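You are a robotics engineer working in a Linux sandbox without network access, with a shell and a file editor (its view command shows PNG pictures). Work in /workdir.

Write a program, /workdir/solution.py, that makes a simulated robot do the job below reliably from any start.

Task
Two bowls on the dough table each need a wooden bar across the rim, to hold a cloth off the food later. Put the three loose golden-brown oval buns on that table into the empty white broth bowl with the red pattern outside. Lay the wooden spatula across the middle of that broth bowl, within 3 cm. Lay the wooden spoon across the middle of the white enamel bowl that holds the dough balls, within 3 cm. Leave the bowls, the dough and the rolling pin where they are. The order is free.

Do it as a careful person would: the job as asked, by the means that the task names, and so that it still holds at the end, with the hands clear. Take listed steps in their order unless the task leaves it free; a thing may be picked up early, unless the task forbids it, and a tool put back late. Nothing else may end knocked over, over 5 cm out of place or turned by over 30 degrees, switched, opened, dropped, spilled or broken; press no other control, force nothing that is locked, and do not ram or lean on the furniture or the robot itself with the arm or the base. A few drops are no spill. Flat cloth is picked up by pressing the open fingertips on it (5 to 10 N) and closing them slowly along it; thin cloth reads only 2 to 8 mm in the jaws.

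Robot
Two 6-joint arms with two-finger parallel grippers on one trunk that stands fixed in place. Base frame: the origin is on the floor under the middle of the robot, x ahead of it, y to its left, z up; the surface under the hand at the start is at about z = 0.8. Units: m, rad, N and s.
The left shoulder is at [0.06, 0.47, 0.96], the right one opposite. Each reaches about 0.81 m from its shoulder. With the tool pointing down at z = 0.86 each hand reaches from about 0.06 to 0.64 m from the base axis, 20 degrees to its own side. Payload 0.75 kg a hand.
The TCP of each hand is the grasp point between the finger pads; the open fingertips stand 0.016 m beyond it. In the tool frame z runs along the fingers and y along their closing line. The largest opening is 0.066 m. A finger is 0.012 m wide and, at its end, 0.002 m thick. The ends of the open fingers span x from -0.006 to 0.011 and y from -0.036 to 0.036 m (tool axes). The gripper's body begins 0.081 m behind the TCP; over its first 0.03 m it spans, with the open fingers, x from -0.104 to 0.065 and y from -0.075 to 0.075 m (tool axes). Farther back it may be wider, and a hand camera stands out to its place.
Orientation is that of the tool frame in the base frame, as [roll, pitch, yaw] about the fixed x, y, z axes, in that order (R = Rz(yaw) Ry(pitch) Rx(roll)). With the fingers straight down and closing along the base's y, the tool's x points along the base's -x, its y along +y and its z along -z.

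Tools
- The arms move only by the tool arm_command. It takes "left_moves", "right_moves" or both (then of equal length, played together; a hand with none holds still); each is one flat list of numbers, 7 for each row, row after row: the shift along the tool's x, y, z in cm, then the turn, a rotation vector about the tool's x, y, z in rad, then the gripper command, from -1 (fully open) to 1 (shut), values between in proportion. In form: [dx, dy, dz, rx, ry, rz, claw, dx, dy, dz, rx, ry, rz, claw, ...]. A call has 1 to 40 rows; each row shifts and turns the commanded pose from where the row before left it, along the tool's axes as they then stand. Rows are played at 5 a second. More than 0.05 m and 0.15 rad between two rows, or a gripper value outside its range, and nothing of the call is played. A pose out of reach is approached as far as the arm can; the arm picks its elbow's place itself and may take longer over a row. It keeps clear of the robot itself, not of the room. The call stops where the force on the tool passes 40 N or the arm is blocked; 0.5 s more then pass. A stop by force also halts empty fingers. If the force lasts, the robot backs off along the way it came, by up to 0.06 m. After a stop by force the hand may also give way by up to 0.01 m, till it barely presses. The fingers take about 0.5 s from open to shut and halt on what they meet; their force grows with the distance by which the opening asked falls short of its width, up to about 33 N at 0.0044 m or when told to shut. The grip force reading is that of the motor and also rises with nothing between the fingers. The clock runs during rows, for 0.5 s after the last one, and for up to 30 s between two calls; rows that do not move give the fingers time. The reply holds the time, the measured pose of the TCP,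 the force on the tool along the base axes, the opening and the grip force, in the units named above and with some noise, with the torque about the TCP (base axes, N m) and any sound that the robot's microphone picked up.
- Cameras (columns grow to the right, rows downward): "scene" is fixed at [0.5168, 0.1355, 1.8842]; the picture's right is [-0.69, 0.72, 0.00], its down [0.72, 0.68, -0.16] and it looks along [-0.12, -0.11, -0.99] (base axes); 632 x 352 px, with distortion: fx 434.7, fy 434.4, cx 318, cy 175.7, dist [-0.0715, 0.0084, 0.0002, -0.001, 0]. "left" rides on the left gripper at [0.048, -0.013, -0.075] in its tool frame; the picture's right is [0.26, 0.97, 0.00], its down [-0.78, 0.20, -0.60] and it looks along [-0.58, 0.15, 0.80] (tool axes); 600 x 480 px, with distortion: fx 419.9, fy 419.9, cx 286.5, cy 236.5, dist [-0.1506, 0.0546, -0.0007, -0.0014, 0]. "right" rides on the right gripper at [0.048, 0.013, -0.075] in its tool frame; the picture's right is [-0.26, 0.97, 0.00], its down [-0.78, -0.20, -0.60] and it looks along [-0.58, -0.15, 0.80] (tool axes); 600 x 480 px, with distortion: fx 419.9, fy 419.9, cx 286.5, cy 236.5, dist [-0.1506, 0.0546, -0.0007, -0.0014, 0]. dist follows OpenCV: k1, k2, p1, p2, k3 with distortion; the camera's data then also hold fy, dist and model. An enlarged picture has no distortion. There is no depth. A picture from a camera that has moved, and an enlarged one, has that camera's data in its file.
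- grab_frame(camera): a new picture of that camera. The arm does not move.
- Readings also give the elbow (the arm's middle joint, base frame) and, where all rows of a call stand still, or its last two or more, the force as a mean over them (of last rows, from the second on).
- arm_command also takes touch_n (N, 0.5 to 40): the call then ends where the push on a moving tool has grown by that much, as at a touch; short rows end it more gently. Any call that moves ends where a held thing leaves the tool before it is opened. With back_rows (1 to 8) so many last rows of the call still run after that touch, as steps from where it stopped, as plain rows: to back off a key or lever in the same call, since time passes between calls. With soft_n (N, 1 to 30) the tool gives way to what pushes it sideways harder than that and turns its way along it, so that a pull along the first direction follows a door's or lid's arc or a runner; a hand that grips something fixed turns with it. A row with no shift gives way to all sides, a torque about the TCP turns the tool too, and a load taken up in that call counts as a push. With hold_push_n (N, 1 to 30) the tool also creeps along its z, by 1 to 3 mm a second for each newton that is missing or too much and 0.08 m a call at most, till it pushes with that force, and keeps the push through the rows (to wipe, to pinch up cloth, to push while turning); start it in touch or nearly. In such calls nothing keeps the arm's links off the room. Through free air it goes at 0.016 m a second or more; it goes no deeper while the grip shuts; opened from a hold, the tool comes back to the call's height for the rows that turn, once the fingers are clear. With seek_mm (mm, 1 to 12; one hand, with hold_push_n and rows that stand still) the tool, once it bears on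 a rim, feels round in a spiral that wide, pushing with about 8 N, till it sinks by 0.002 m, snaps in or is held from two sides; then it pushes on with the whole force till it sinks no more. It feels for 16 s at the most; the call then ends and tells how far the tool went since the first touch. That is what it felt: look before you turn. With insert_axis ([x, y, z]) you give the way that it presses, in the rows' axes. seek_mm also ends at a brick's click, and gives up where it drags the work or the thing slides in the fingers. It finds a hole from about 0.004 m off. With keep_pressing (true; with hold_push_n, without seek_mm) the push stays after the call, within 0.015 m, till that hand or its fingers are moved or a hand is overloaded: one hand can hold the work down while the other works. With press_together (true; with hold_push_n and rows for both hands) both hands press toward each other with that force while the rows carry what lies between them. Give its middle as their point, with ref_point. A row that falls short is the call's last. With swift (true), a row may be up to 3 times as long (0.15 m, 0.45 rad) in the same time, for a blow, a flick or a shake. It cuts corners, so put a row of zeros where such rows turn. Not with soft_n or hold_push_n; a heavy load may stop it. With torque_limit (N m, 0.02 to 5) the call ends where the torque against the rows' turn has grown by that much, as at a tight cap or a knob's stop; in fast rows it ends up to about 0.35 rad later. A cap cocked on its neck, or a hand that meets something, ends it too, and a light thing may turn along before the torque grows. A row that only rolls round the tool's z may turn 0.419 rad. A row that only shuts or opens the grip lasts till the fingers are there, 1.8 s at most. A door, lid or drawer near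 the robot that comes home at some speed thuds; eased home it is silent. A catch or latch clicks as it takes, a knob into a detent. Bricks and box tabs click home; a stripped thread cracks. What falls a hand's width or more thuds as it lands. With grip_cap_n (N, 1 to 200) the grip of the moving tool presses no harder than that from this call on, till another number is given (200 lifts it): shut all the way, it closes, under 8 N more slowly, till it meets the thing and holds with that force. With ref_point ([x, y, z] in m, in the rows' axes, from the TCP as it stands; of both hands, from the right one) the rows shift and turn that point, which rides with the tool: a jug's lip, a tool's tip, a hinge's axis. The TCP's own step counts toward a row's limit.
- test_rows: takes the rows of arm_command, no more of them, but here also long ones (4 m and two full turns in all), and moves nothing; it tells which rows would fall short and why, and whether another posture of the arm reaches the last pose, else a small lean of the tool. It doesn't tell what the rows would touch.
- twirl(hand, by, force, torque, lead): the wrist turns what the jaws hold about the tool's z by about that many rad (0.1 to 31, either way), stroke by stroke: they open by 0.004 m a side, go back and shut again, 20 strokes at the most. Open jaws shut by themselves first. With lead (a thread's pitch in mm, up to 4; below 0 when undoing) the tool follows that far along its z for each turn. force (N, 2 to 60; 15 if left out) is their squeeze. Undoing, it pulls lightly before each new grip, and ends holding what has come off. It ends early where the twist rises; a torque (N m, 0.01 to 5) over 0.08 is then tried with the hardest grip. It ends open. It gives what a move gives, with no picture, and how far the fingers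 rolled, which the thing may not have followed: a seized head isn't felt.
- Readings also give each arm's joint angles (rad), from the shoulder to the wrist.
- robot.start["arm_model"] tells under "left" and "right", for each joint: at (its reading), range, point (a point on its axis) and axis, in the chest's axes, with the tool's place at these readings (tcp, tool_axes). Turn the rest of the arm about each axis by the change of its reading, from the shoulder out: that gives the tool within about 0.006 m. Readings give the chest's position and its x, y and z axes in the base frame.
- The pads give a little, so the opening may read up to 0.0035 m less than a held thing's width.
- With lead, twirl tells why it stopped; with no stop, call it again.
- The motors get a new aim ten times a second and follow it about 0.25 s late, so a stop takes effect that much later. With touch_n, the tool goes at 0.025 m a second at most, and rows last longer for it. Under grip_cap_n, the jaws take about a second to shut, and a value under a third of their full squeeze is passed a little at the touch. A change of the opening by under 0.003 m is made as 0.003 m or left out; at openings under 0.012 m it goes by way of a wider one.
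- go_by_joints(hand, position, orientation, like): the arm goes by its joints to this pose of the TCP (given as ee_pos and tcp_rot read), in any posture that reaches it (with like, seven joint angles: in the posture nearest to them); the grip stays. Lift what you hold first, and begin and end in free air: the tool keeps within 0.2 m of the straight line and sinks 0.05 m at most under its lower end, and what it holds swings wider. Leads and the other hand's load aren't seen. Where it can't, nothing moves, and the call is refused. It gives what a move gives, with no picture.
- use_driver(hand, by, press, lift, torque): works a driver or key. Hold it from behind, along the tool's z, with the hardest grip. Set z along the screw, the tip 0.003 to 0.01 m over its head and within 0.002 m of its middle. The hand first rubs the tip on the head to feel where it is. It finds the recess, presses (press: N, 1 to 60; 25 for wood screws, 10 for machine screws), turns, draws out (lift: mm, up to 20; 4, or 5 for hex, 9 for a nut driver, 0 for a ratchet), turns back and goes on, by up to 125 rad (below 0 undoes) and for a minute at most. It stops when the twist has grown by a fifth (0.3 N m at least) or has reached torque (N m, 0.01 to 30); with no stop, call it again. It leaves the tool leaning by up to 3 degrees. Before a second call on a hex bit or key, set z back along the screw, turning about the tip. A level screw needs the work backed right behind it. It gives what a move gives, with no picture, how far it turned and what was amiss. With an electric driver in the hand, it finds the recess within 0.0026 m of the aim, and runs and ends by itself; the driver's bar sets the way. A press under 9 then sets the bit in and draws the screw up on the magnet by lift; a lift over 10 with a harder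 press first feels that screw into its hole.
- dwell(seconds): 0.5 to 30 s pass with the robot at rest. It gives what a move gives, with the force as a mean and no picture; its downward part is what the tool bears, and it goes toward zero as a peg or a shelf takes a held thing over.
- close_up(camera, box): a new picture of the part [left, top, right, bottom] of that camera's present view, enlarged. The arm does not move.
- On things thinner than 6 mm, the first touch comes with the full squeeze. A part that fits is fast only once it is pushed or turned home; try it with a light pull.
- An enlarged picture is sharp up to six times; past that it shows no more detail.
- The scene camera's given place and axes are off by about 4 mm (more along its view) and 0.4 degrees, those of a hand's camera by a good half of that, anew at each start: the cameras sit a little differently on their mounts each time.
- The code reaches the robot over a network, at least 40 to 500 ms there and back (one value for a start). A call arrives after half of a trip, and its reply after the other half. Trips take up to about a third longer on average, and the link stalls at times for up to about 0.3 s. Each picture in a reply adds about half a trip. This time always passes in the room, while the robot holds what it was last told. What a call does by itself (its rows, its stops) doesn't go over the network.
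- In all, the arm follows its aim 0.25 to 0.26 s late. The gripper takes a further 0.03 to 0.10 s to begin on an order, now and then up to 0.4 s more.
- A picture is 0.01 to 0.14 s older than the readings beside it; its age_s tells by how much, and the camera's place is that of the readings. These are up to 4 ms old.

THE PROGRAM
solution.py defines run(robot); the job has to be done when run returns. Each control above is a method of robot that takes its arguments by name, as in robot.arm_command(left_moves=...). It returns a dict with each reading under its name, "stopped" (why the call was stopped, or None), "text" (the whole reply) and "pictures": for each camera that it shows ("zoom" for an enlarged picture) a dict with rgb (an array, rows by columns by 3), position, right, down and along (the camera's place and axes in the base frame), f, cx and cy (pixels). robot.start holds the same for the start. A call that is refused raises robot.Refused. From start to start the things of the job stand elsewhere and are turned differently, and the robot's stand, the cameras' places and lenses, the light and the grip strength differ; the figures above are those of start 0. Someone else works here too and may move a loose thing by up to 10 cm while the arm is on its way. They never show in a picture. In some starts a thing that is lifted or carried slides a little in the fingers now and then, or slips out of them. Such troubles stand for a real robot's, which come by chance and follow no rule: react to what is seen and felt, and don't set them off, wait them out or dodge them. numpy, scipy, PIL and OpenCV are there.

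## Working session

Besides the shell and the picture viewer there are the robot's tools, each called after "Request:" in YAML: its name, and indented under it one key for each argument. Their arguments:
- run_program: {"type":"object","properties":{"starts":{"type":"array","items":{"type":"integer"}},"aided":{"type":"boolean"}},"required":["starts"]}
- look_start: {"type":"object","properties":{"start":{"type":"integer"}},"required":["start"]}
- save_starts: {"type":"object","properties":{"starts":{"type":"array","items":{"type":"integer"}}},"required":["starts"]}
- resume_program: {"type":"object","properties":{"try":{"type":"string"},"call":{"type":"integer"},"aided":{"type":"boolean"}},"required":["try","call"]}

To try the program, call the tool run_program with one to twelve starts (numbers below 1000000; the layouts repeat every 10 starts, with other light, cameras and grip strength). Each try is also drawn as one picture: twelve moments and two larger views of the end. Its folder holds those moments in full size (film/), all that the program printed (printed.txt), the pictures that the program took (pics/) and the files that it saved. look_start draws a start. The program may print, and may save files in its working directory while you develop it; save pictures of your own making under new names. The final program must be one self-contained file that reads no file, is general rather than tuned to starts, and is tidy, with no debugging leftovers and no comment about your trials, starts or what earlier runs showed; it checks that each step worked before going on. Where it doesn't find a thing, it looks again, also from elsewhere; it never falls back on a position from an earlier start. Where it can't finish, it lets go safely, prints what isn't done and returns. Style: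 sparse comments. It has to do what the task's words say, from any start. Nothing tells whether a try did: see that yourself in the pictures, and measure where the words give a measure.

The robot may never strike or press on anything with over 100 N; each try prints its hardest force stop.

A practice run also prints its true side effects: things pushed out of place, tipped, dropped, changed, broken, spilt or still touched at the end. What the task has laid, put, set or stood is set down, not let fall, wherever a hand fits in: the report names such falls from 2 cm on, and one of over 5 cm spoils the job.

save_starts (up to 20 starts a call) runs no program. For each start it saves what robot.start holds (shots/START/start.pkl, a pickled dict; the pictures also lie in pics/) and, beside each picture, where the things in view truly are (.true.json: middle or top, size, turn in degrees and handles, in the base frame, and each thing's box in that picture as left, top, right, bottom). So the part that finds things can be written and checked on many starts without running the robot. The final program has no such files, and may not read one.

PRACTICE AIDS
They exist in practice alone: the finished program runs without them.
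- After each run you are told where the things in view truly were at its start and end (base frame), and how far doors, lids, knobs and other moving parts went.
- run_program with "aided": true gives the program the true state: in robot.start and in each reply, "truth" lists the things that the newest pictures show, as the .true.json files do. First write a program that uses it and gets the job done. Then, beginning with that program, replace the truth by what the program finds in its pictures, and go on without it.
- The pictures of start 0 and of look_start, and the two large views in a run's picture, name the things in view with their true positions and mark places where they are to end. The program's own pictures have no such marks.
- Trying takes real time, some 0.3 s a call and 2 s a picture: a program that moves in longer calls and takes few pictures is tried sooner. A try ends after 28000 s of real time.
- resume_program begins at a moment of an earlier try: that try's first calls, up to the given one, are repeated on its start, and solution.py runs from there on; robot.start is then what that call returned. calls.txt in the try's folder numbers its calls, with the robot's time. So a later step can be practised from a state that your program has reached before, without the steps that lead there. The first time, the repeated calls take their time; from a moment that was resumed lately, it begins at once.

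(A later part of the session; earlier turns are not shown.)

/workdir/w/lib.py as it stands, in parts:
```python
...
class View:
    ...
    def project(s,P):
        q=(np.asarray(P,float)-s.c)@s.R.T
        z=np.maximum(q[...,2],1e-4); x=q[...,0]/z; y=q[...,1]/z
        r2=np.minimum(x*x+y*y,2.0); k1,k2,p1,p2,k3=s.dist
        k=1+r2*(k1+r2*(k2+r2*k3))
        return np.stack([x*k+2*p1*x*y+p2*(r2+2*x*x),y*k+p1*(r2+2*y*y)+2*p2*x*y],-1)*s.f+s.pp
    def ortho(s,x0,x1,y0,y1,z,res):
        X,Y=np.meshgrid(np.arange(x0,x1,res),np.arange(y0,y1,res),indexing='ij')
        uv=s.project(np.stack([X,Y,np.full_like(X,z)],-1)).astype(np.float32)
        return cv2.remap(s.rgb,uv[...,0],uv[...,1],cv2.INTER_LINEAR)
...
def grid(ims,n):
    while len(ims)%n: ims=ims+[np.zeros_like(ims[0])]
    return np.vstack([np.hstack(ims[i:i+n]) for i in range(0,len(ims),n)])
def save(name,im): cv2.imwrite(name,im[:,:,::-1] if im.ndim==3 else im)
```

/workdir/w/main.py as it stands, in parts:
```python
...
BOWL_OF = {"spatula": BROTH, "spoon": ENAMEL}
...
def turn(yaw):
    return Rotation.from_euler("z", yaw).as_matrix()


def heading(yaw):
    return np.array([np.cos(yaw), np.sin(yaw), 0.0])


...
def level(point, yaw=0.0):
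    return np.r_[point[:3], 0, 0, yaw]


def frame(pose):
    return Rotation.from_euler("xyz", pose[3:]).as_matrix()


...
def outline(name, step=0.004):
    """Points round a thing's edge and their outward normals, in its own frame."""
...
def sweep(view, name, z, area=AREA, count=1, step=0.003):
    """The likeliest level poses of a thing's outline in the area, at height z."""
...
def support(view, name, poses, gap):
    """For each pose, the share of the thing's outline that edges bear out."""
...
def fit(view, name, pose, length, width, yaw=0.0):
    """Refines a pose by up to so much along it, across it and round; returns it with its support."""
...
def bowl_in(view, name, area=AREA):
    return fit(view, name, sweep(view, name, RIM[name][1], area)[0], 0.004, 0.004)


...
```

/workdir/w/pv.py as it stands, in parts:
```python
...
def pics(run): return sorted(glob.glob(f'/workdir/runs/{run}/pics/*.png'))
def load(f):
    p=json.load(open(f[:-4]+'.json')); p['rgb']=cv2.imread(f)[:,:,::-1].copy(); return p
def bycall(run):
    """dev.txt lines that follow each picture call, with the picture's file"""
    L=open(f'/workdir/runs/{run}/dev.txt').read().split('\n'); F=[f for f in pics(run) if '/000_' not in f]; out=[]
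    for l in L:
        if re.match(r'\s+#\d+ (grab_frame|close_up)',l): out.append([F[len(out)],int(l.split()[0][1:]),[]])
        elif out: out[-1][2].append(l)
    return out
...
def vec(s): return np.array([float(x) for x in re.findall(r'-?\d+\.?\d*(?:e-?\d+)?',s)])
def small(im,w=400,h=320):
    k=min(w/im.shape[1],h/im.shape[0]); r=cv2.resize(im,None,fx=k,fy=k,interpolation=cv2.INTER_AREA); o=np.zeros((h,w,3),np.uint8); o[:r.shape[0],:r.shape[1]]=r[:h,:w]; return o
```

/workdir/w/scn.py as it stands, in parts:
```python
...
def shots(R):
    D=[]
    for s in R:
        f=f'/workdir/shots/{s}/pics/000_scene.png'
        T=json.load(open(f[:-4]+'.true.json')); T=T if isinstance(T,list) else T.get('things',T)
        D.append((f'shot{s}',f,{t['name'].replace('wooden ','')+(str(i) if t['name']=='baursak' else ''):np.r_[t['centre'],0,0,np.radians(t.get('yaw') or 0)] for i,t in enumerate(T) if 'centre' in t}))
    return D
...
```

```bash
cd /workdir/w && cat lib.py | head -30; python3 - <<'E'
from pv import *
R='/workdir/runs/026_start1013/pics/'
ims=[small(load(R+n+'.png')['rgb'],640,480) for n in ['196_scene','200_zoom','203_right','206_right','224_zoom','246_zoom']]
im=np.vstack([np.hstack(ims[:3]),np.hstack(ims[3:])])
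cv2.imwrite('/workdir/w/v1013.png',im[:,:,::-1])
E
```

```text
import numpy as np, cv2, pickle, glob
class View:
    def __init__(s,p):
        s.rgb=p['rgb']; s.c=np.array(p['position'],float)
        s.R=np.array([p['right'],p['down'],p['along']],float)
        s.f=np.array([p['f'],p.get('fy',p['f'])]); s.pp=np.array([p['cx'],p['cy']])
        s.dist=np.array(p.get('dist',np.zeros(5)),float)
    def project(s,P):
        q=(np.asarray(P,float)-s.c)@s.R.T
        z=np.maximum(q[...,2],1e-4); x=q[...,0]/z; y=q[...,1]/z
        r2=np.minimum(x*x+y*y,2.0); k1,k2,p1,p2,k3=s.dist
        k=1+r2*(k1+r2*(k2+r2*k3))
        return np.stack([x*k+2*p1*x*y+p2*(r2+2*x*x),y*k+p1*(r2+2*y*y)+2*p2*x*y],-1)*s.f+s.pp
    def ortho(s,x0,x1,y0,y1,z,res):
        X,Y=np.meshgrid(np.arange(x0,x1,res),np.arange(y0,y1,res),indexing='ij')
        uv=s.project(np.stack([X,Y,np.full_like(X,z)],-1)).astype(np.float32)
        return cv2.remap(s.rgb,uv[...,0],uv[...,1],cv2.INTER_LINEAR)
def logs(pat):
    for d in sorted(glob.glob(pat),key=lambda d:int(d.split('start')[-1])):
        L=pickle.load(open(d+'/log.pkl','rb'))
        yield int(d.split('start')[-1]),{t:r for t,r in L}
def view(r): return View(list(r['pictures'].values())[0])
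def grid(ims,n):
    while len(ims)%n: ims=ims+[np.zeros_like(ims[0])]
    return np.vstack([np.hstack(ims[i:i+n]) for i in range(0,len(ims),n)])
def save(name,im): cv2.imwrite(name,im[:,:,::-1] if im.ndim==3 else im)
```

View /workdir/w/v1013.png

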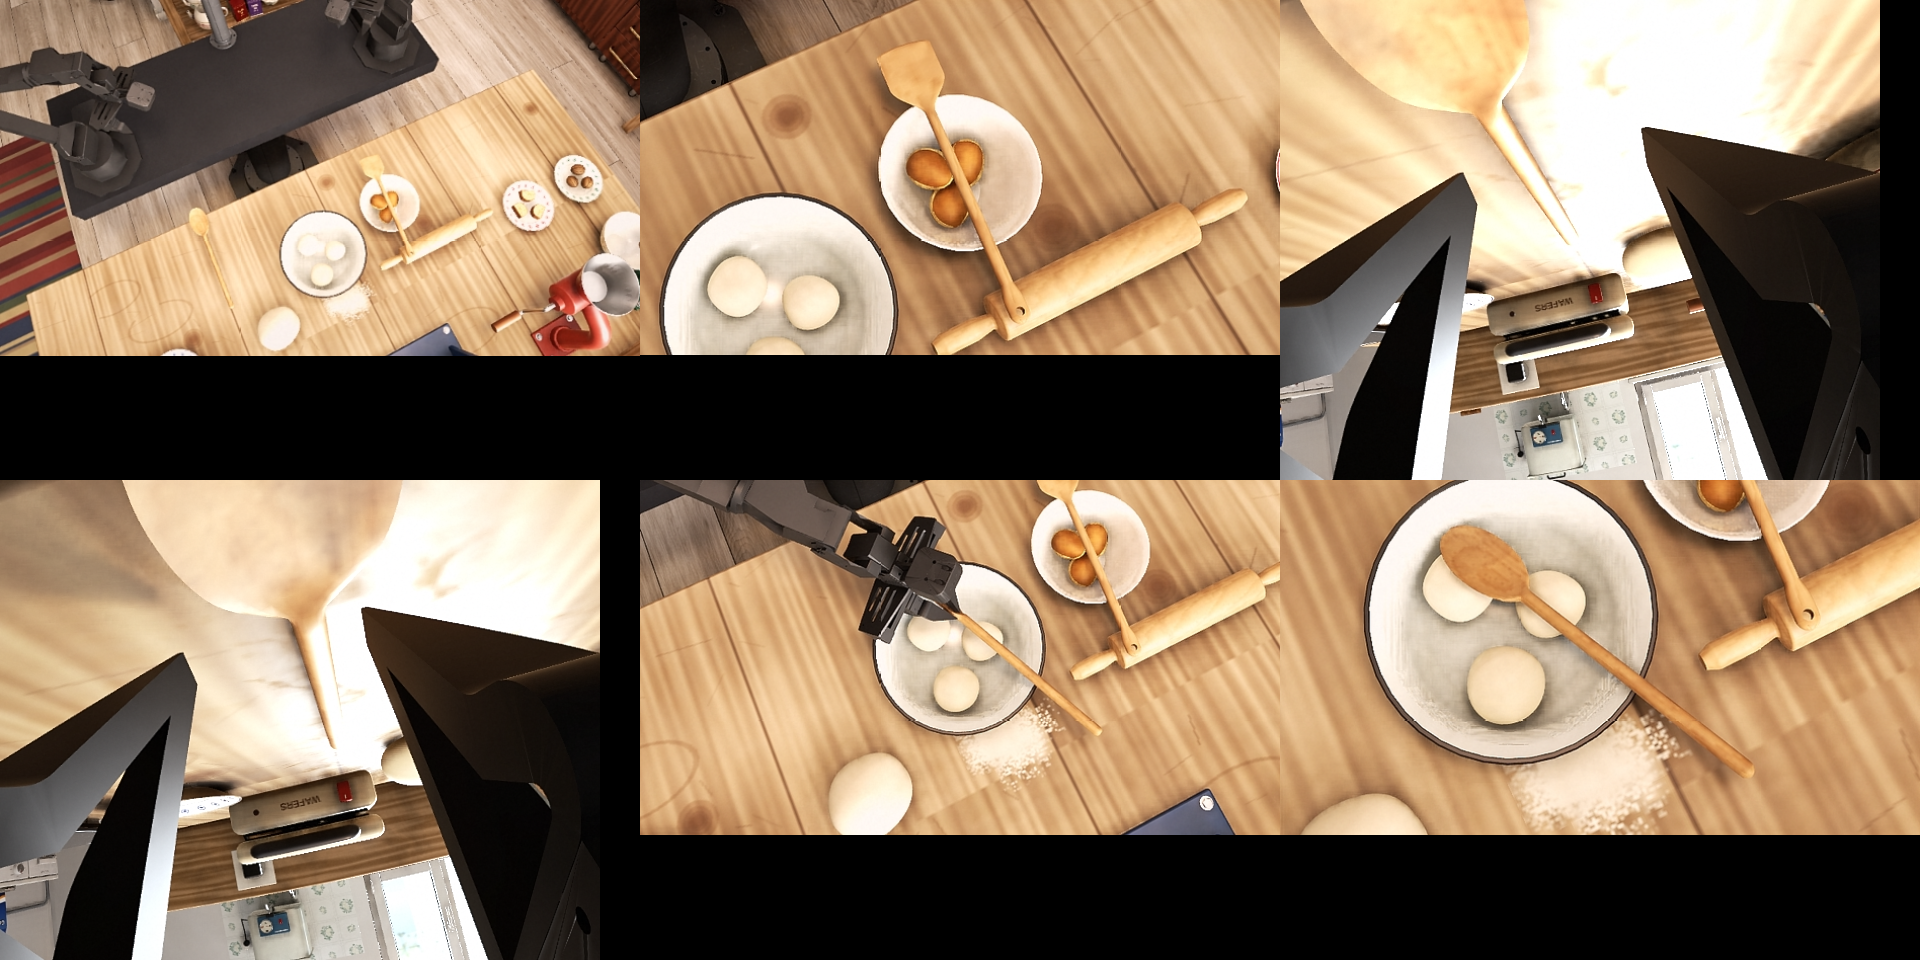

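```bash
cd /workdir/w && python3 - <<'E'
from pv import *
R='/workdir/runs/026_start1013/pics/'
for n in ['000_scene','151_scene','196_scene']:
    v=M.View(load(R+n+'.png'))
    g=M.sweep(v,'spoon',0.806,(0.3,0.7,-0.45,-0.15))[0]
    print(n,M.fit(v,'spoon',g,0.015,0.006,0.04))
for n in ['197_zoom','198_zoom','199_zoom','200_zoom']:
    v=M.View(load(R+n+'.png'))
    print(n,M.fit(v,'spoon',g,0.015,0.006,0.04))
ims=[]
import lib
for n in ['197_zoom','198_zoom','203_right','206_right']:
    p=load(R+n+'.png'); print(n,p['position'],p['along'])
    ims.append(lib.View(p).ortho(0.26,0.70,-0.38,-0.18,0.806,0.0005))
im=np.hstack(ims)
for x in np.arange(0.3,0.7,0.05):
    r=int((x-0.26)/0.0005); im[r,::6]=(0,0,255); cv2.putText(im,f'{x:.2f}',(2,r),0,0.5,(0,0,255))
lib.save('v2.png',im)
E
```

```text
000_scene (array([ 0.4537, -0.2777,  0.806 ,  0.    ,  0.    ,  3.1416]), 0.7254501)
151_scene (array([ 0.4537, -0.2777,  0.806 ,  0.    ,  0.    ,  3.1416]), 0.7144303)
196_scene (array([ 0.4537, -0.2777,  0.806 ,  0.    ,  0.    ,  3.1416]), 0.7161834)
197_zoom (array([ 0.4553, -0.2773,  0.806 ,  0.    ,  0.    ,  3.1438]), 0.9822431)
198_zoom (array([ 0.4722, -0.2692,  0.806 ,  0.    ,  0.    ,  3.0749]), 0.0)
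199_zoom (array([ 0.4722, -0.2692,  0.806 ,  0.    ,  0.    ,  3.0749]), 0.0)
200_zoom (array([ 0.4722, -0.2692,  0.806 ,  0.    ,  0.    ,  3.0749]), 0.0)
197_zoom [0.7283, -0.0751, 1.8532] [-0.3105, 0.1499, -0.9387]
198_zoom [0.7283, -0.0751, 1.8532] [-0.3105, 0.1499, -0.9387]
203_right [0.2804, -0.2656, 0.8948] [0.959, -0.1499, -0.2406]
206_right [0.2995, -0.2954, 0.8677] [0.9597, -0.1491, -0.238]
```

View /workdir/w/v2.png

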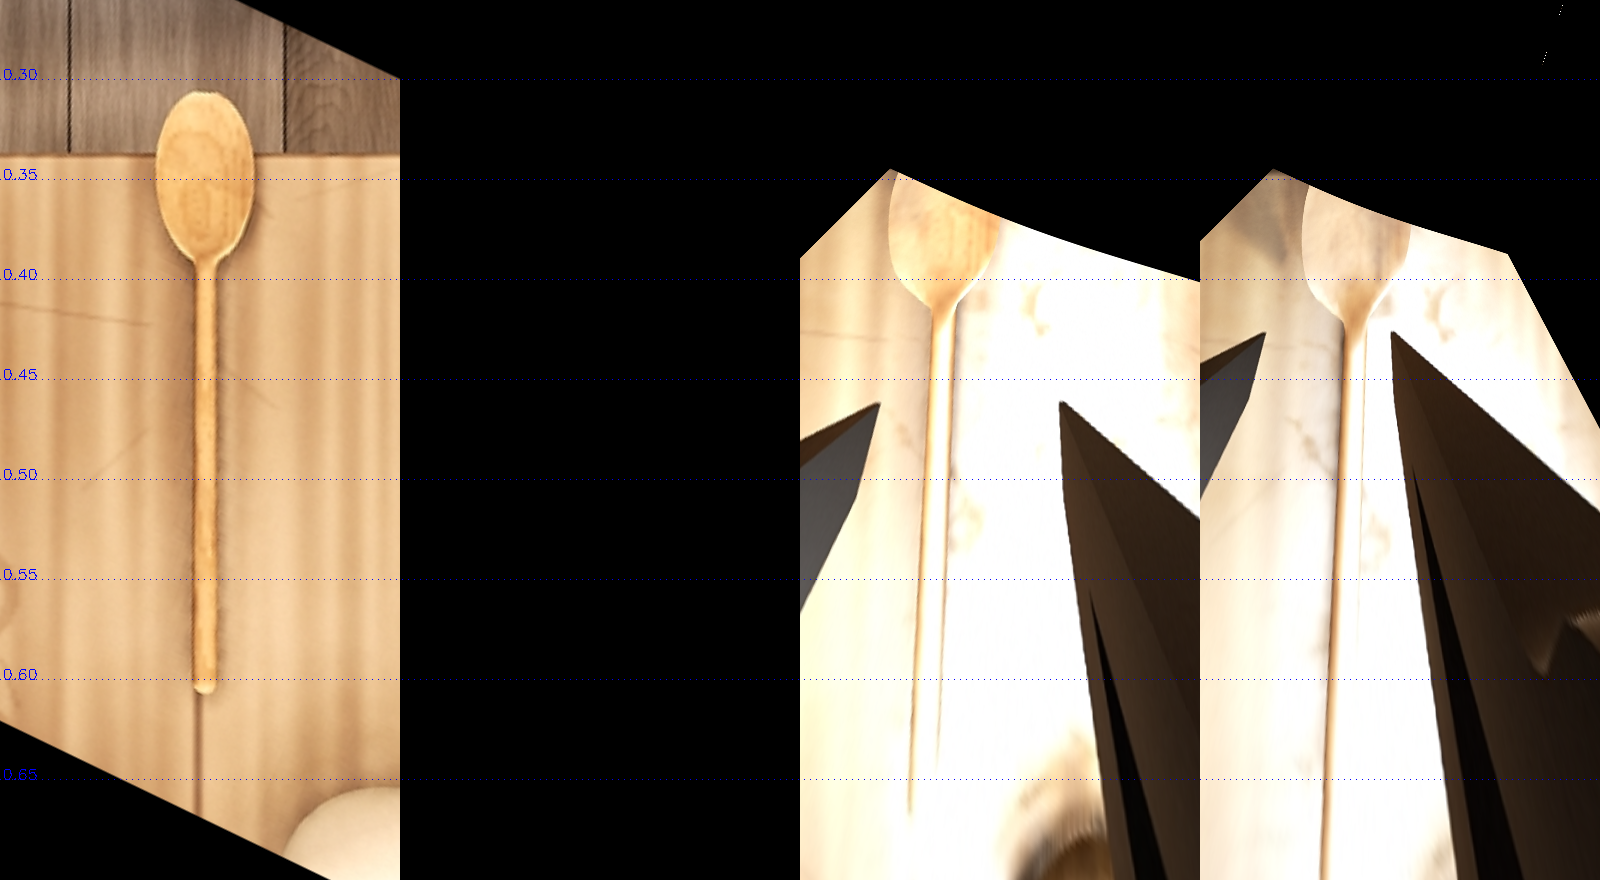

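```bash
cd /workdir/w && python3 - <<'E'
from pv import *
ims=[]
for run in ['026_start1003','026_start1013','026_start1007','026_start1018']:
    F=pics(run); r=[i for i,f in enumerate(F) if f.endswith('_right.png')][-1]
    for f in F[r-1:r+2]:
        p=load(f); print(f,p['position'],p['along'],p.get('age_s')); ims.append(small(p['rgb'],480,384))
save('v2.png',grid(ims,3))
E
```

```text
/workdir/runs/026_start1003/pics/203_right.png [0.2812, -0.2656, 0.9019] [0.9474, -0.1512, -0.2819] 0.101
/workdir/runs/026_start1003/pics/205_right.png [0.3012, -0.2941, 0.8716] [0.9477, -0.1544, -0.2796] 0.082
/workdir/runs/026_start1003/pics/220_zoom.png [0.5914, 0.0428, 1.904] [-0.1905, 0.0337, -0.9811] 0.102
/workdir/runs/026_start1013/pics/203_right.png [0.2804, -0.2656, 0.8948] [0.959, -0.1499, -0.2406] 0.033
/workdir/runs/026_start1013/pics/206_right.png [0.2995, -0.2954, 0.8677] [0.9597, -0.1491, -0.238] 0.033
/workdir/runs/026_start1013/pics/224_zoom.png [0.7283, -0.0751, 1.8532] [-0.3105, 0.1499, -0.9387] 0.047
/workdir/runs/026_start1007/pics/212_right.png [0.2853, -0.1237, 0.8945] [0.9578, -0.1571, -0.2405] 0.018
/workdir/runs/026_start1007/pics/214_right.png [0.3066, -0.1303, 0.868] [0.9589, -0.1475, -0.2425] 0.039
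/workdir/runs/026_start1007/pics/230_zoom.png [0.6522, 0.2683, 1.8267] [-0.2328, -0.1716, -0.9573] 0.024
/workdir/runs/026_start1018/pics/167_right.png [0.322, -0.301, 0.8913] [0.9593, -0.1438, -0.2432] 0.033
/workdir/runs/026_start1018/pics/169_right.png [0.3403, -0.304, 0.8664] [0.958, -0.1447, -0.2475] 0.023
/workdir/runs/026_start1018/pics/183_zoom.png [0.2976, 0.0117, 1.9023] [0.0674, -0.0039, -0.9977] 0.04
```

View /workdir/w/v2.png

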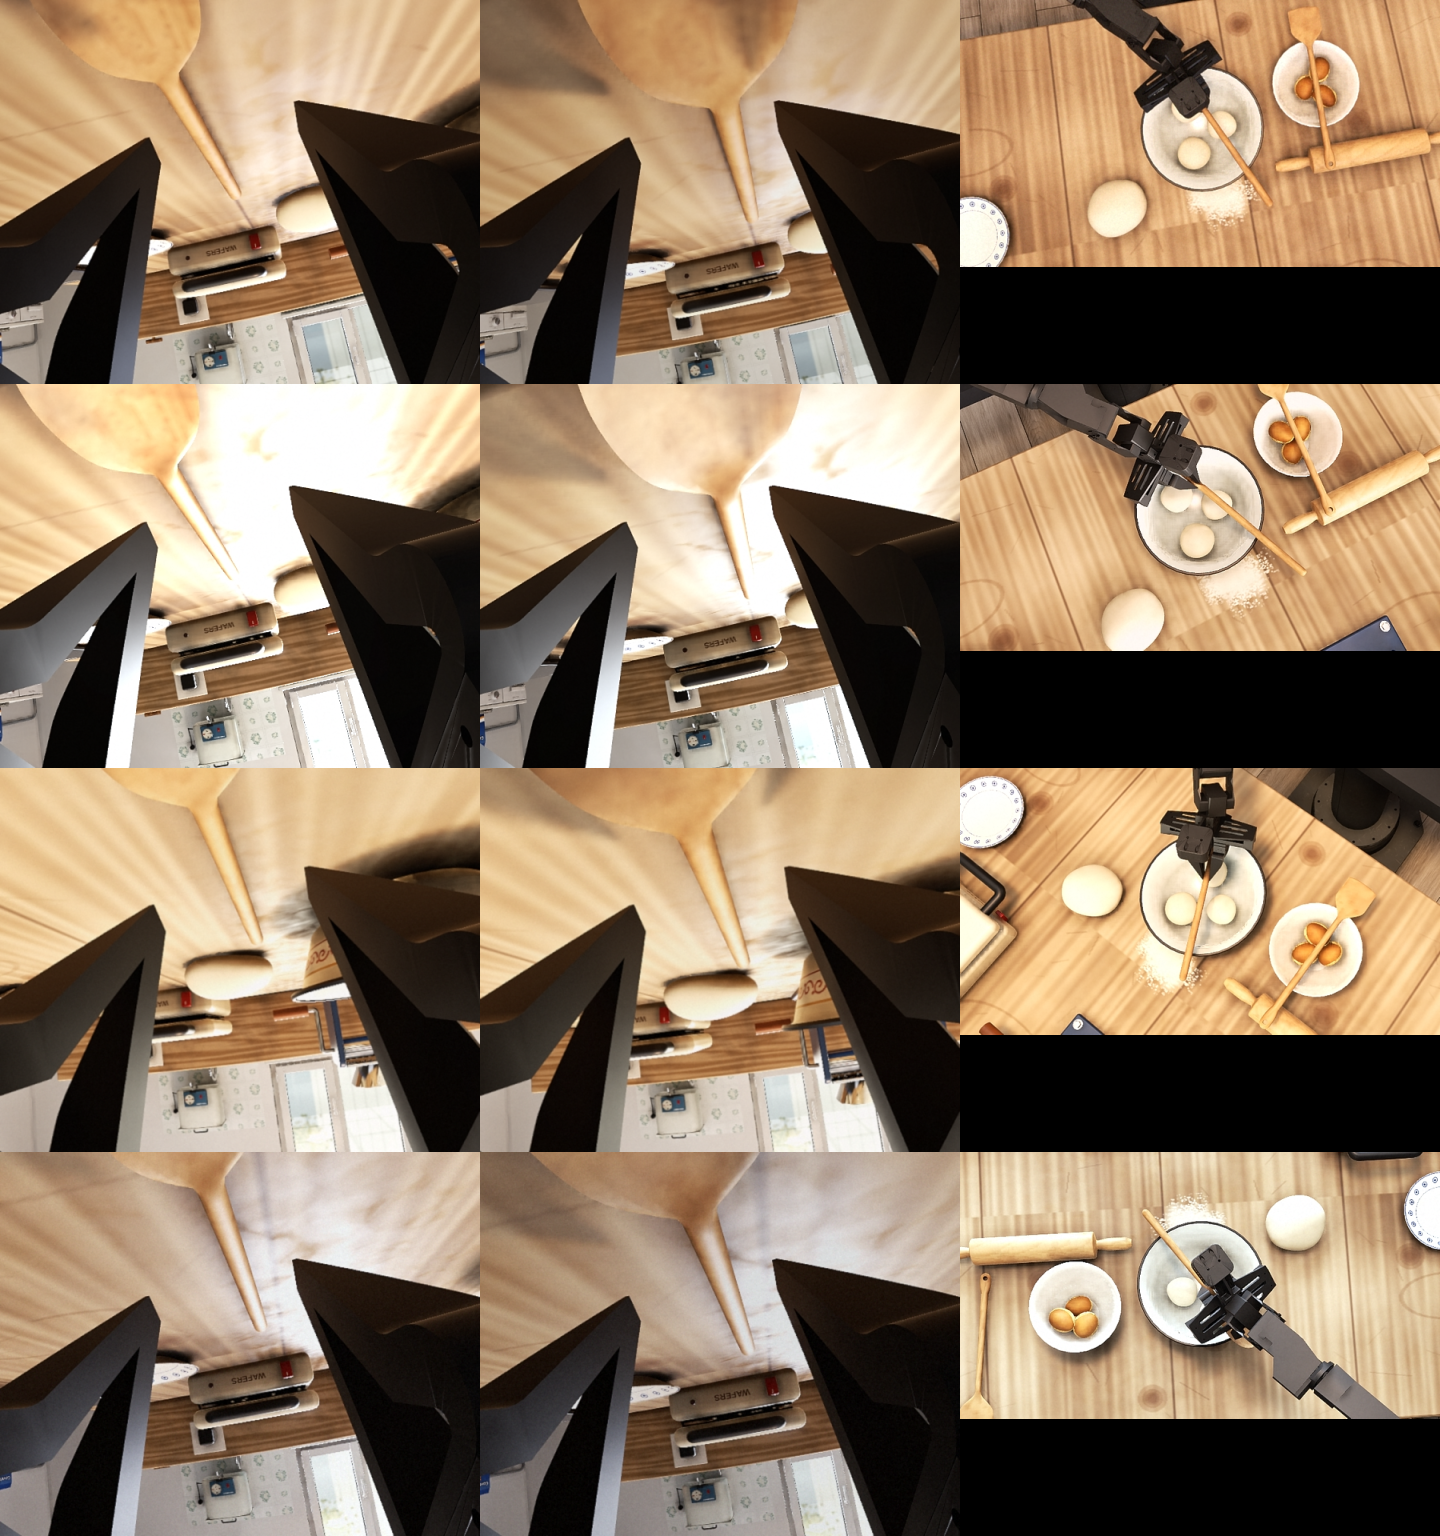

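```bash
cd /workdir/w && grep -n "DEV" main.py | cut -c1-220; cat devtail.py; grep -n -B2 -A6 "lay" ../runs/025_start533/dev.txt | head -60
```

```text
516:        print("buns", *[bun[[0, 1, 5]] for bun in self.buns])  #DEV
521:            print("bowl", name, pose[:3], share)  #DEV
530:        print("bowl check", pose[:3], share, "old", old[:3], old_share)  #DEV
580:        print("sight bun", middle, size, np.degrees(pose[5]), "guess", guess, "offset", self.offset)  #DEV
588:        print("bun plan", bun, hand.side, plan.cost, np.degrees([np.arctan2(-axes[0, 1], axes[1, 1]), np.arccos(-way[2])]))  #DEV
638:        print("serve plan", plan.point - self.bowls[BROTH], np.degrees(np.arccos(min(1, -plan.axes[2, 2]))), "cover", filling.cover)  #DEV
648:        print("lowered", None, hand.place - plan.point)  #DEV
669:        print("filling", filling.cover)  #DEV
728:                print("find", guess[[0, 1, 2, 5]], {k: (f[0][[0, 1, 2, 4, 5]], round(float(f[1]), 2)) for k, f in fits.items()})  #DEV
773:        print("sight handle", middle, clear, "guess", guess, "offset", self.offset)  #DEV
781:        print("bar plan", hand.side, plan.cost, np.degrees([np.arccos(min(1, -way[2])), plan.goal[5]]))  #DEV
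791:        print("lowered", None, hand.place - point)  #DEV
795:        print("aside", aside)  #DEV
813:        print("held", name, "expected", expected[[0, 1, 2, 5]], "near", near[[0, 1, 5]], near_share, "far", far[[0, 1, 5]], far_share)  #DEV
818:        met = (  #DEV
820:        )  #DEV
821:        print("lowered", met, hand.place - point)  #DEV
822:        hand.look()  #DEV
839:        print("bar", name, pose)  #DEV


_run = run
class _Log:
    def __init__(s, robot):
        s.r, s.start, s.Refused, s.n = robot, robot.start, robot.Refused, 0
        s.last = {}
    def __getattr__(s, name):
        def call(**k):
            r = getattr(s.r, name)(**k); s.n += 1
            if name == 'arm_command':
                for h in ('left', 'right'):
                    if h + '_moves' in k:
                        m = np.reshape(k[h + '_moves'], (-1, 7))
                        print(f"  #{s.n} t={r['t']} {h[0]} n={len(m)} d={np.linalg.norm(m[:, :3].sum(0)) * 10:.0f}", np.array(r[h + '_ee_pos']), 'F', r[h + '_contact_force'],
                              'w', r[h + '_grip_width'], r[h + '_grip_force'], {a: b for a, b in k.items() if 'moves' not in a} or '', r['stopped'] or '',
                              *[l for l in r['text'].split('\n') if 'sound' in l or 'hear' in l or 'short' in l])
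            else:
                print(f"  #{s.n} {name} {k.get('camera', '')}")
            for i, t in enumerate(r.get('truth', [])):
                if t['name'] in ('baursak', 'wooden spoon', 'wooden spatula', 'broth bowl', 'enamel bowl') and name != 'arm_command':
                    key = (t['name'], tuple(t['centre']))
                    if key not in s.last:
                        s.last[key] = 1
                        print('      TRUTH', t['name'], t['centre'], t.get('yaw'), 'tilt', t.get('tilt'), t.get('foot_top_z'))
            return r
        return call
def run(robot):
    np.set_printoptions(precision=4, suppress=True, linewidth=250, legacy='1.25')
    _run(_Log(robot))
```

```bash
cd /workdir/w && python3 - <<'E'
from pv import *
import lib
ims=[]
for run,n,yaw in [('026_start1013','224',-154),('026_start1003','220',-154),('026_start1007','230',-152),('026_start1018','183',-147)]:
    p=load(f'/workdir/runs/{run}/pics/{n}_zoom.png'); v=M.View(p)
    b=M.bowl_in(v,M.ENAMEL,(0.5,0.66,-0.1,0.1))[0]
    y=np.radians(yaw)
    exp=M.level(b[:3]-0.003*M.heading(y)+(0.006+0.028)*M.UP,y)
    near=M.fit(v,'spoon',exp,0.009,0.03,0.1); far=M.fit(v,'spoon',exp,0.09,0.03,0.1)
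    print(run,b[:3],'near',(near[0]-exp)[:3]@M.frame(exp),near[1],'far',(far[0]-exp)[:3]@M.frame(exp),far[1])
    s=np.arange(-0.09,0.091,0.006)
    poses=near[0]+np.c_[s[:,None]*M.heading(near[0][5]),np.zeros((len(s),3))]
    print(np.round(M.support(v,'spoon',poses,0.002),2))
    im=p['rgb'].copy()
    for q,c in ((near[0],(0,0,255)),(far[0],(255,0,0))):
        for u in v.project(M.outline('spoon')[0]@M.frame(q).T+q[:3]): cv2.circle(im,tuple(int(round(a)) for a in u),1,c,-1)
    ims.append(small(im,900,500))
save('v2.png',grid(ims,2))
E
```

```text
026_start1013 [ 0.5883 -0.004   0.87  ] near [-0.0097 -0.023   0.    ] 0.7883646 far [-0.039  -0.0224  0.    ] 0.8097719
[0.53 0.55 0.58 0.61 0.64 0.66 0.68 0.7  0.74 0.75 0.8  0.8  0.8  0.8  0.78 0.79 0.78 0.78 0.76 0.76 0.74 0.72 0.72 0.71 0.68 0.67 0.64 0.67 0.67 0.66 0.65]
026_start1003 [ 0.5753 -0.0153  0.87  ] near [-0.013 -0.022  0.   ] 0.7843156 far [-0.0247 -0.0217  0.    ] 0.8112518
[0.47 0.51 0.52 0.55 0.58 0.61 0.62 0.67 0.69 0.71 0.75 0.77 0.78 0.81 0.79 0.78 0.77 0.76 0.75 0.74 0.73 0.73 0.71 0.7  0.7  0.69 0.67 0.68 0.66 0.66 0.64]
026_start1007 [ 0.575  -0.0043  0.87  ] near [-0.0037 -0.0053  0.    ] 0.8058974 far [-0.0037 -0.0053  0.    ] 0.8058974
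[0.4  0.41 0.48 0.5  0.51 0.53 0.6  0.61 0.63 0.71 0.72 0.73 0.75 0.76 0.78 0.81 0.78 0.75 0.76 0.73 0.71 0.7  0.67 0.63 0.6  0.59 0.58 0.58 0.56 0.58 0.56]
026_start1018 [ 0.5817 -0.003   0.87  ] near [-0.001  -0.0034  0.    ] 0.7599502 far [-0.001  -0.0034  0.    ] 0.7599502
[0.51 0.51 0.52 0.53 0.55 0.55 0.58 0.63 0.66 0.68 0.67 0.67 0.68 0.67 0.7  0.76 0.71 0.66 0.65 0.64 0.63 0.61 0.62 0.62 0.59 0.54 0.51 0.47 0.47 0.46 0.43]
```

View /workdir/w/v2.png

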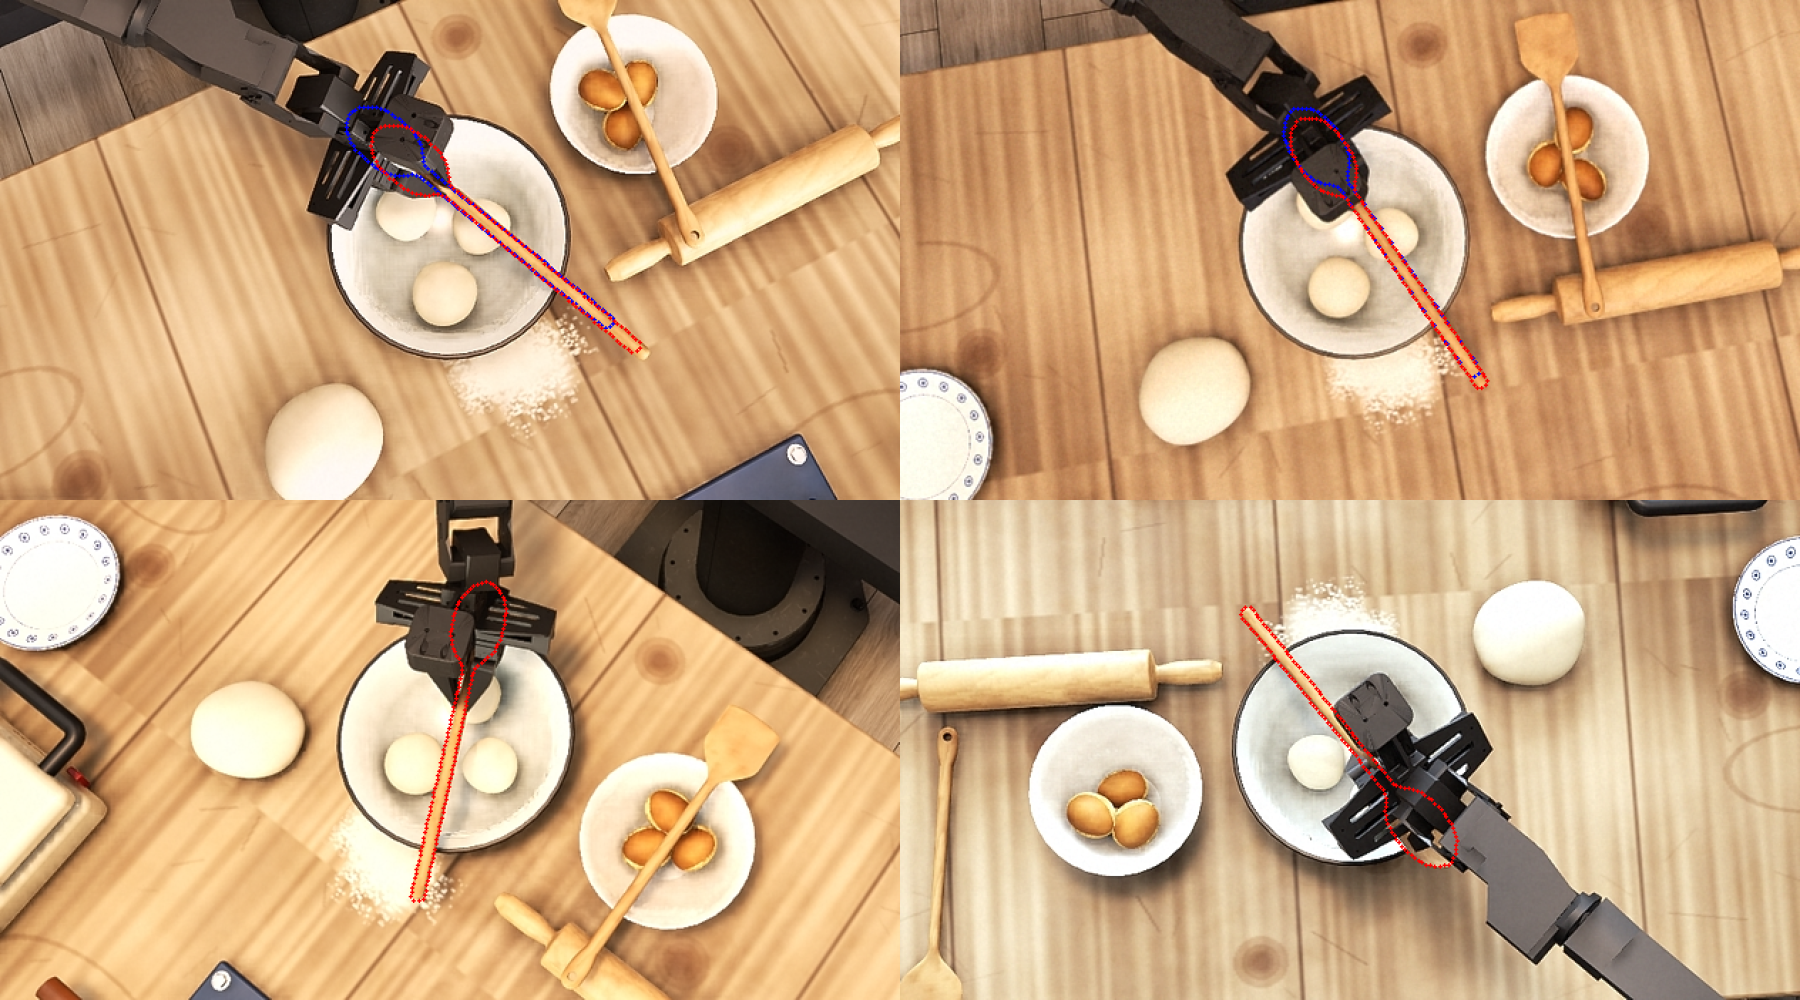

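```bash
cd /workdir/w && cat > st30.py <<'E'
from pv import *
import sys
rows=[]
for d in sorted(glob.glob('/workdir/runs/0[12]*_start*')):
    try: L=open(d+'/dev.txt').read().split('\n')
    except: continue
    if not re.search(r'/0(13|20|25|12|11)_',d): continue
    first=None
    for l in L:
        if l.startswith('bar '):
            if l.startswith('bar plan'): side=l.split()[2]; first=None
            else: name=l.split()[1]; pose=vec(l)
        if l.startswith('sight handle'):
            x=vec(l)
            if first is None: first=x[4:7]
            last=x[:3]; off=x[7:10]
        if l.startswith('held'):
            x=vec(l); exp=x[:4]; near=x[4:7]; ns=x[7]; far=x[8:11]; fs=x[11]
            seen=far if fs>ns+0.04 else near
            e=seen[:2]-exp[:2]; ef=far[:2]-exp[:2]; sh=(last-first)[:2]
            R=M.turn(exp[3])[:2,:2]
            rows.append((d[-12:],side,name,off[:2],sh,ef,ef@R,(ef+sh)@R,ns,fs))
for r in sorted(rows,key=lambda r:(r[1],r[0][-1])):
    print(r[0],r[1][0],r[2][:3],'off',np.round(r[3]*1e3),'shift',np.round(r[4]*1e3),'err',np.round(r[5]*1e3),'al/ac',np.round(r[6]*1e3),'with shift',np.round(r[7]*1e3),'%.2f %.2f'%r[8:])
for s in ('left','right'):
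    print(s,[np.round(np.sqrt((np.array([r[k] for r in rows if r[1]==s])**2).mean(0))*1e3,1) for k in (3,4,5,6,7)])
E
python3 st30.py
```

```text
Traceback (most recent call last):
  File "/workdir/w/st30.py", line 22, in <module>
    rows.append((d[-12:],side,name,off[:2],sh,ef,ef@R,(ef+sh)@R,ns,fs))
                              ^^^^
NameError: name 'name' is not defined
```

```bash
cd /workdir/w && sed -i "s/if l.startswith('held'):/if l.startswith('held'):\n            name=l.split()[1]/; s/(13|20|25|12|11)/(13|20|25)/" st30.py && python3 st30.py
```

```text
013_start200 l spa off [-4. 11.] shift [ -2. -10.] err [-1. -2.] al/ac [0. 2.] with shift [ 1. 11.] 0.61 0.61
020_start420 l spa off [-3. 10.] shift [ 0. -6.] err [1. 4.] al/ac [-1. -4.] with shift [-1.  2.] 0.74 0.74
025_start530 l spa off [ 7. -0.] shift [ -1. -10.] err [-1.  4.] al/ac [ 1. -4.] with shift [1. 7.] 0.73 0.73
013_start201 l spa off [-1. 10.] shift [-0. -6.] err [0. 1.] al/ac [-0. -1.] with shift [-0.  4.] 0.51 0.51
020_start421 l spa off [-6.  1.] shift [0. 1.] err [-0.  2.] al/ac [ 0. -2.] with shift [ 0. -3.] 0.66 0.66
025_start531 l spa off [-5.  1.] shift [ 0. -4.] err [-1.  3.] al/ac [ 1. -3.] with shift [1. 1.] 0.81 0.81
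013_start202 l spa off [-14.  -2.] shift [ 0. -4.] err [0. 1.] al/ac [ 0. -1.] with shift [-0.  4.] 0.67 0.67
020_start422 l spa off [-6.  8.] shift [ 0. -3.] err [0. 2.] al/ac [ 0. -2.] with shift [-0.  1.] 0.43 0.43
025_start532 l spa off [ 1. 11.] shift [ 0. -7.] err [2. 4.] al/ac [-2. -4.] with shift [-3.  3.] 0.62 0.62
013_start203 l spa off [-2. -8.] shift [  0. -10.] err [ 0. -4.] al/ac [-0.  4.] with shift [-1. 13.] 0.73 0.73
020_start423 l spa off [-9.  4.] shift [-1. -9.] err [ 3. -3.] al/ac [-3.  3.] with shift [-3. 12.] 0.34 0.34
025_start533 l spa off [3. 6.] shift [-0. -7.] err [4. 1.] al/ac [-4. -1.] with shift [-4.  6.] 0.67 0.67
013_start204 l spa off [3. 0.] shift [0. 5.] err [ 3. -1.] al/ac [-3.  1.] with shift [-2. -4.] 0.64 0.64
020_start424 l spa off [-4.  1.] shift [0. 3.] err [ 4. -3.] al/ac [-4.  3.] with shift [-4. -1.] 0.62 0.62
025_start534 l spa off [  1. -20.] shift [ 0. -2.] err [ 3. -3.] al/ac [-3.  3.] with shift [-3.  5.] 0.64 0.64
013_start205 l spa off [4. 2.] shift [ 0. -9.] err [-4.  8.] al/ac [ 4. -8.] with shift [4. 1.] 0.81 0.81
020_start425 l spa off [-0.  5.] shift [-1. -8.] err [ 7. 14.] al/ac [ -5. -15.] with shift [-5. -7.] 0.52 0.52
025_start535 l spa off [ 5. 14.] shift [ 0. -5.] err [2. 6.] al/ac [-2. -6.] with shift [-2. -2.] 0.71 0.71
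025_start545 l spa off [-1. 11.] shift [ 0. -4.] err [-1.  4.] al/ac [ 1. -4.] with shift [ 1. -1.] 0.60 0.60
013_start206 l spa off [ 2. -6.] shift [0. 0.] err [-3.  3.] al/ac [ 3. -3.] with shift [ 3. -3.] 0.80 0.80
020_start426 l spa off [-5. -2.] shift [0. 1.] err [-1.  2.] al/ac [ 1. -2.] with shift [ 1. -3.] 0.81 0.81
025_start536 l spa off [-1.  1.] shift [ 0. -1.] err [ 1. -1.] al/ac [-1.  1.] with shift [-1.  2.] 0.52 0.52
013_start207 l spa off [ 6. 11.] shift [-0. -9.] err [1. 4.] al/ac [-1. -4.] with shift [-1.  5.] 0.84 0.84
020_start427 l spa off [-9. 17.] shift [ 0. -1.] err [-1.  2.] al/ac [ 1. -2.] with shift [ 1. -1.] 0.72 0.72
025_start537 l spa off [6. 8.] shift [ 0. -6.] err [2. 2.] al/ac [-2. -2.] with shift [-2.  3.] 0.52 0.52
013_start208 l spa off [ 4. -7.] shift [0. 2.] err [2. 3.] al/ac [-2. -3.] with shift [-2. -5.] 0.60 0.60
020_start428 l spa off [ 1. -1.] shift [ 1. -5.] err [-1.  1.] al/ac [ 1. -1.] with shift [1. 3.] 0.74 0.74
025_start538 l spa off [ 7. -9.] shift [0. 2.] err [1. 6.] al/ac [-1. -6.] with shift [-1. -8.] 0.81 0.81
025_start548 l spa off [-4. -2.] shift [0. 1.] err [-1. -4.] al/ac [1. 4.] with shift [1. 3.] 0.60 0.60
013_start209 l spa off [-2.  2.] shift [0. 0.] err [2. 2.] al/ac [-2. -2.] with shift [-2. -3.] 0.42 0.42
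020_start429 l spa off [-13.  -7.] shift [-0. -0.] err [-1.  2.] al/ac [ 1. -2.] with shift [ 1. -2.] 0.64 0.64
025_start539 l spa off [-7. -1.] shift [0. 4.] err [1. 2.] al/ac [-0. -2.] with shift [-0. -6.] 0.53 0.53
013_start200 r spo off [-4. 11.] shift [  0. -10.] err [ 3. 10.] al/ac [-5. -9.] with shift [-3.  1.] 0.76 0.76
020_start420 r spo off [-3. 10.] shift [  0. -13.] err [-0. 11.] al/ac [ -3. -11.] with shift [1. 2.] 0.75 0.75
025_start530 r spo off [ 7. -0.] shift [ -0. -13.] err [ 4. 10.] al/ac [-7. -9.] with shift [-3.  4.] 0.64 0.64
013_start201 r spo off [-1. 10.] shift [  2. -22.] err [21.  8.] al/ac [-23.  -3.] with shift [-18.  19.] 0.76 0.79
020_start421 r spo off [-6.  1.] shift [0. 1.] err [1. 1.] al/ac [-1. -1.] with shift [-1. -1.] 0.81 0.81
025_start531 r spo off [-5.  1.] shift [-0.  3.] err [2. 0.] al/ac [-2.  0.] with shift [-2. -3.] 0.75 0.75
013_start202 r spo off [-14.  -2.] shift [-0. -6.] err [1. 7.] al/ac [-3. -6.] with shift [-1. -1.] 0.78 0.78
020_start422 r spo off [-6.  8.] shift [-0. -5.] err [1. 5.] al/ac [-2. -5.] with shift [-1. -1.] 0.74 0.74
025_start532 r spo off [ 1. 11.] shift [-0. -6.] err [23. 15.] al/ac [-26.  -8.] with shift [-24.  -2.] 0.67 0.66
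013_start203 r spo off [-2. -8.] shift [ -1. -21.] err [16. 35.] al/ac [-33. -20.] with shift [-20.  -3.] 0.76 0.81
020_start423 r spo off [-9.  4.] shift [ -1. -15.] err [ 9. 23.] al/ac [-19. -15.] with shift [-11.  -2.] 0.82 0.84
025_start533 r spo off [3. 6.] shift [  0. -22.] err [20. 37.] al/ac [-35. -22.] with shift [-24.  -3.] 0.72 0.79
013_start204 r spo off [3. 0.] shift [0. 1.] err [1. 2.] al/ac [-1. -2.] with shift [-1. -3.] 0.67 0.67
020_start424 r spo off [-4.  1.] shift [-0.  1.] err [-1.  4.] al/ac [-0. -4.] with shift [-0. -5.] 0.78 0.78
025_start534 r spo off [  1. -20.] shift [0. 2.] err [ 2. -3.] al/ac [-2.  3.] with shift [-2.  1.] 0.72 0.72
013_start205 r spo off [4. 2.] shift [ -0. -16.] err [6. 9.] al/ac [-9. -7.] with shift [-4.  8.] 0.55 0.55
020_start425 r spo off [-0.  5.] shift [ -0. -20.] err [-1. 18.] al/ac [ -2. -17.] with shift [1. 2.] 0.77 0.77
025_start535 r spo off [ 5. 14.] shift [ -0. -16.] err [ 2. 19.] al/ac [ -6. -18.] with shift [-2. -2.] 0.73 0.73
025_start545 r spo off [-1. 11.] shift [ -0. -21.] err [ 2. 18.] al/ac [ -5. -17.] with shift [-1.  3.] 0.75 0.75
013_start206 r spo off [ 2. -6.] shift [0. 4.] err [-0. -2.] al/ac [0. 2.] with shift [ 0. -2.] 0.58 0.58
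020_start426 r spo off [-5. -2.] shift [1. 9.] err [ 0. -3.] al/ac [-0.  3.] with shift [-1. -7.] 0.49 0.49
025_start536 r spo off [-1.  1.] shift [ 1. 14.] err [-1. -7.] al/ac [1. 7.] with shift [ 0. -7.] 0.78 0.78
013_start207 r spo off [ 6. 11.] shift [ -0. -10.] err [-2. 10.] al/ac [ -2. -10.] with shift [ 2. -2.] 0.80 0.80
020_start427 r spo off [-9. 17.] shift [-0. -4.] err [-4. 10.] al/ac [ -0. -11.] with shift [ 2. -7.] 0.72 0.72
025_start537 r spo off [6. 8.] shift [-0. -6.] err [-3.  5.] al/ac [ 1. -6.] with shift [ 3. -0.] 0.72 0.72
013_start208 r spo off [ 4. -7.] shift [-0.  1.] err [1. 0.] al/ac [-1.  0.] with shift [-2. -1.] 0.79 0.79
020_start428 r spo off [ 1. -1.] shift [0. 6.] err [3. 2.] al/ac [-4. -1.] with shift [-6. -6.] 0.73 0.73
025_start538 r spo off [ 7. -9.] shift [ 0. -2.] err [1. 2.] al/ac [-2. -2.] with shift [-1.  0.] 0.75 0.75
025_start548 r spo off [-4. -2.] shift [0. 5.] err [-0. -3.] al/ac [2. 2.] with shift [-1. -2.] 0.77 0.77
013_start209 r spo off [-2.  2.] shift [ 0. 12.] err [ 0. -9.] al/ac [2. 8.] with shift [-1. -3.] 0.77 0.77
020_start429 r spo off [-13.  -7.] shift [0. 9.] err [-4. -5.] al/ac [6. 4.] with shift [ 3. -4.] 0.74 0.74
025_start539 r spo off [-7. -1.] shift [ 1. 10.] err [-4. -1.] al/ac [4. 0.] with shift [ -0. -10.] 0.72 0.72
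left [array([5.7, 8. ]), array([0.5, 5.4]), array([2.2, 4. ]), array([2.1, 4.1]), array([2.1, 5.2])]
right [array([5.7, 8. ]), array([ 0.4, 11.8]), array([ 7.7, 12.8]), array([11.5,  9.5]), array([8.2, 5.2])]
```

```bash
cd /workdir/w && cat > ds30.py <<'E'
from pv import *
import pickle
D=[]
for d in sorted(glob.glob('/workdir/runs/0*_start*')):
    run=d.split('/')[-1]
    try: C=bycall(run)
    except Exception as e: continue
    tr={}
    for f,n,ls in C:
        held=None
        for l in ls:
            m=re.match(r'\s+TRUTH (wooden spoon|wooden spatula|broth bowl|enamel bowl) (\[.*?\]) (\S+) tilt (\S+)',l)
            if m and held is None: tr[m[1].split()[-1] if 'wooden' in m[1] else m[1]]=(vec(m[2]),m[3],m[4])
            if l.startswith('bowl check'): bowl=vec(l.split('old')[1])[:3]
            if l.startswith('held') and 'near' in l and held is None:
                held=l; name=l.split()[1]; x=vec(l)
                if name in tr and tr[name][0][2]>0.87:
                    D.append(dict(run=run,f=f,name=name,exp=x[:4],bowl=bowl,true=tr[name],tbowl=tr[M.BOWL_OF[name]][0]))
print(len(D),sorted({d['run'][:3] for d in D}))
pickle.dump(D,open('ds30.pkl','wb'))
print(D[-1])
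E
python3 ds30.py
```

```text
102 ['010', '011', '012', '013', '015', '020', '022', '023', '024', '025']
{'run': '025_start548', 'f': '/workdir/runs/025_start548/pics/225_zoom.png', 'name': 'spoon', 'exp': array([ 0.5815, -0.0124,  0.9036, -2.618 ]), 'bowl': array([ 0.5807, -0.0143,  0.87  ]), 'true': (array([ 0.582, -0.009,  0.904]), '-150.0', '2'), 'tbowl': array([ 0.58 , -0.01 ,  0.835])}
```

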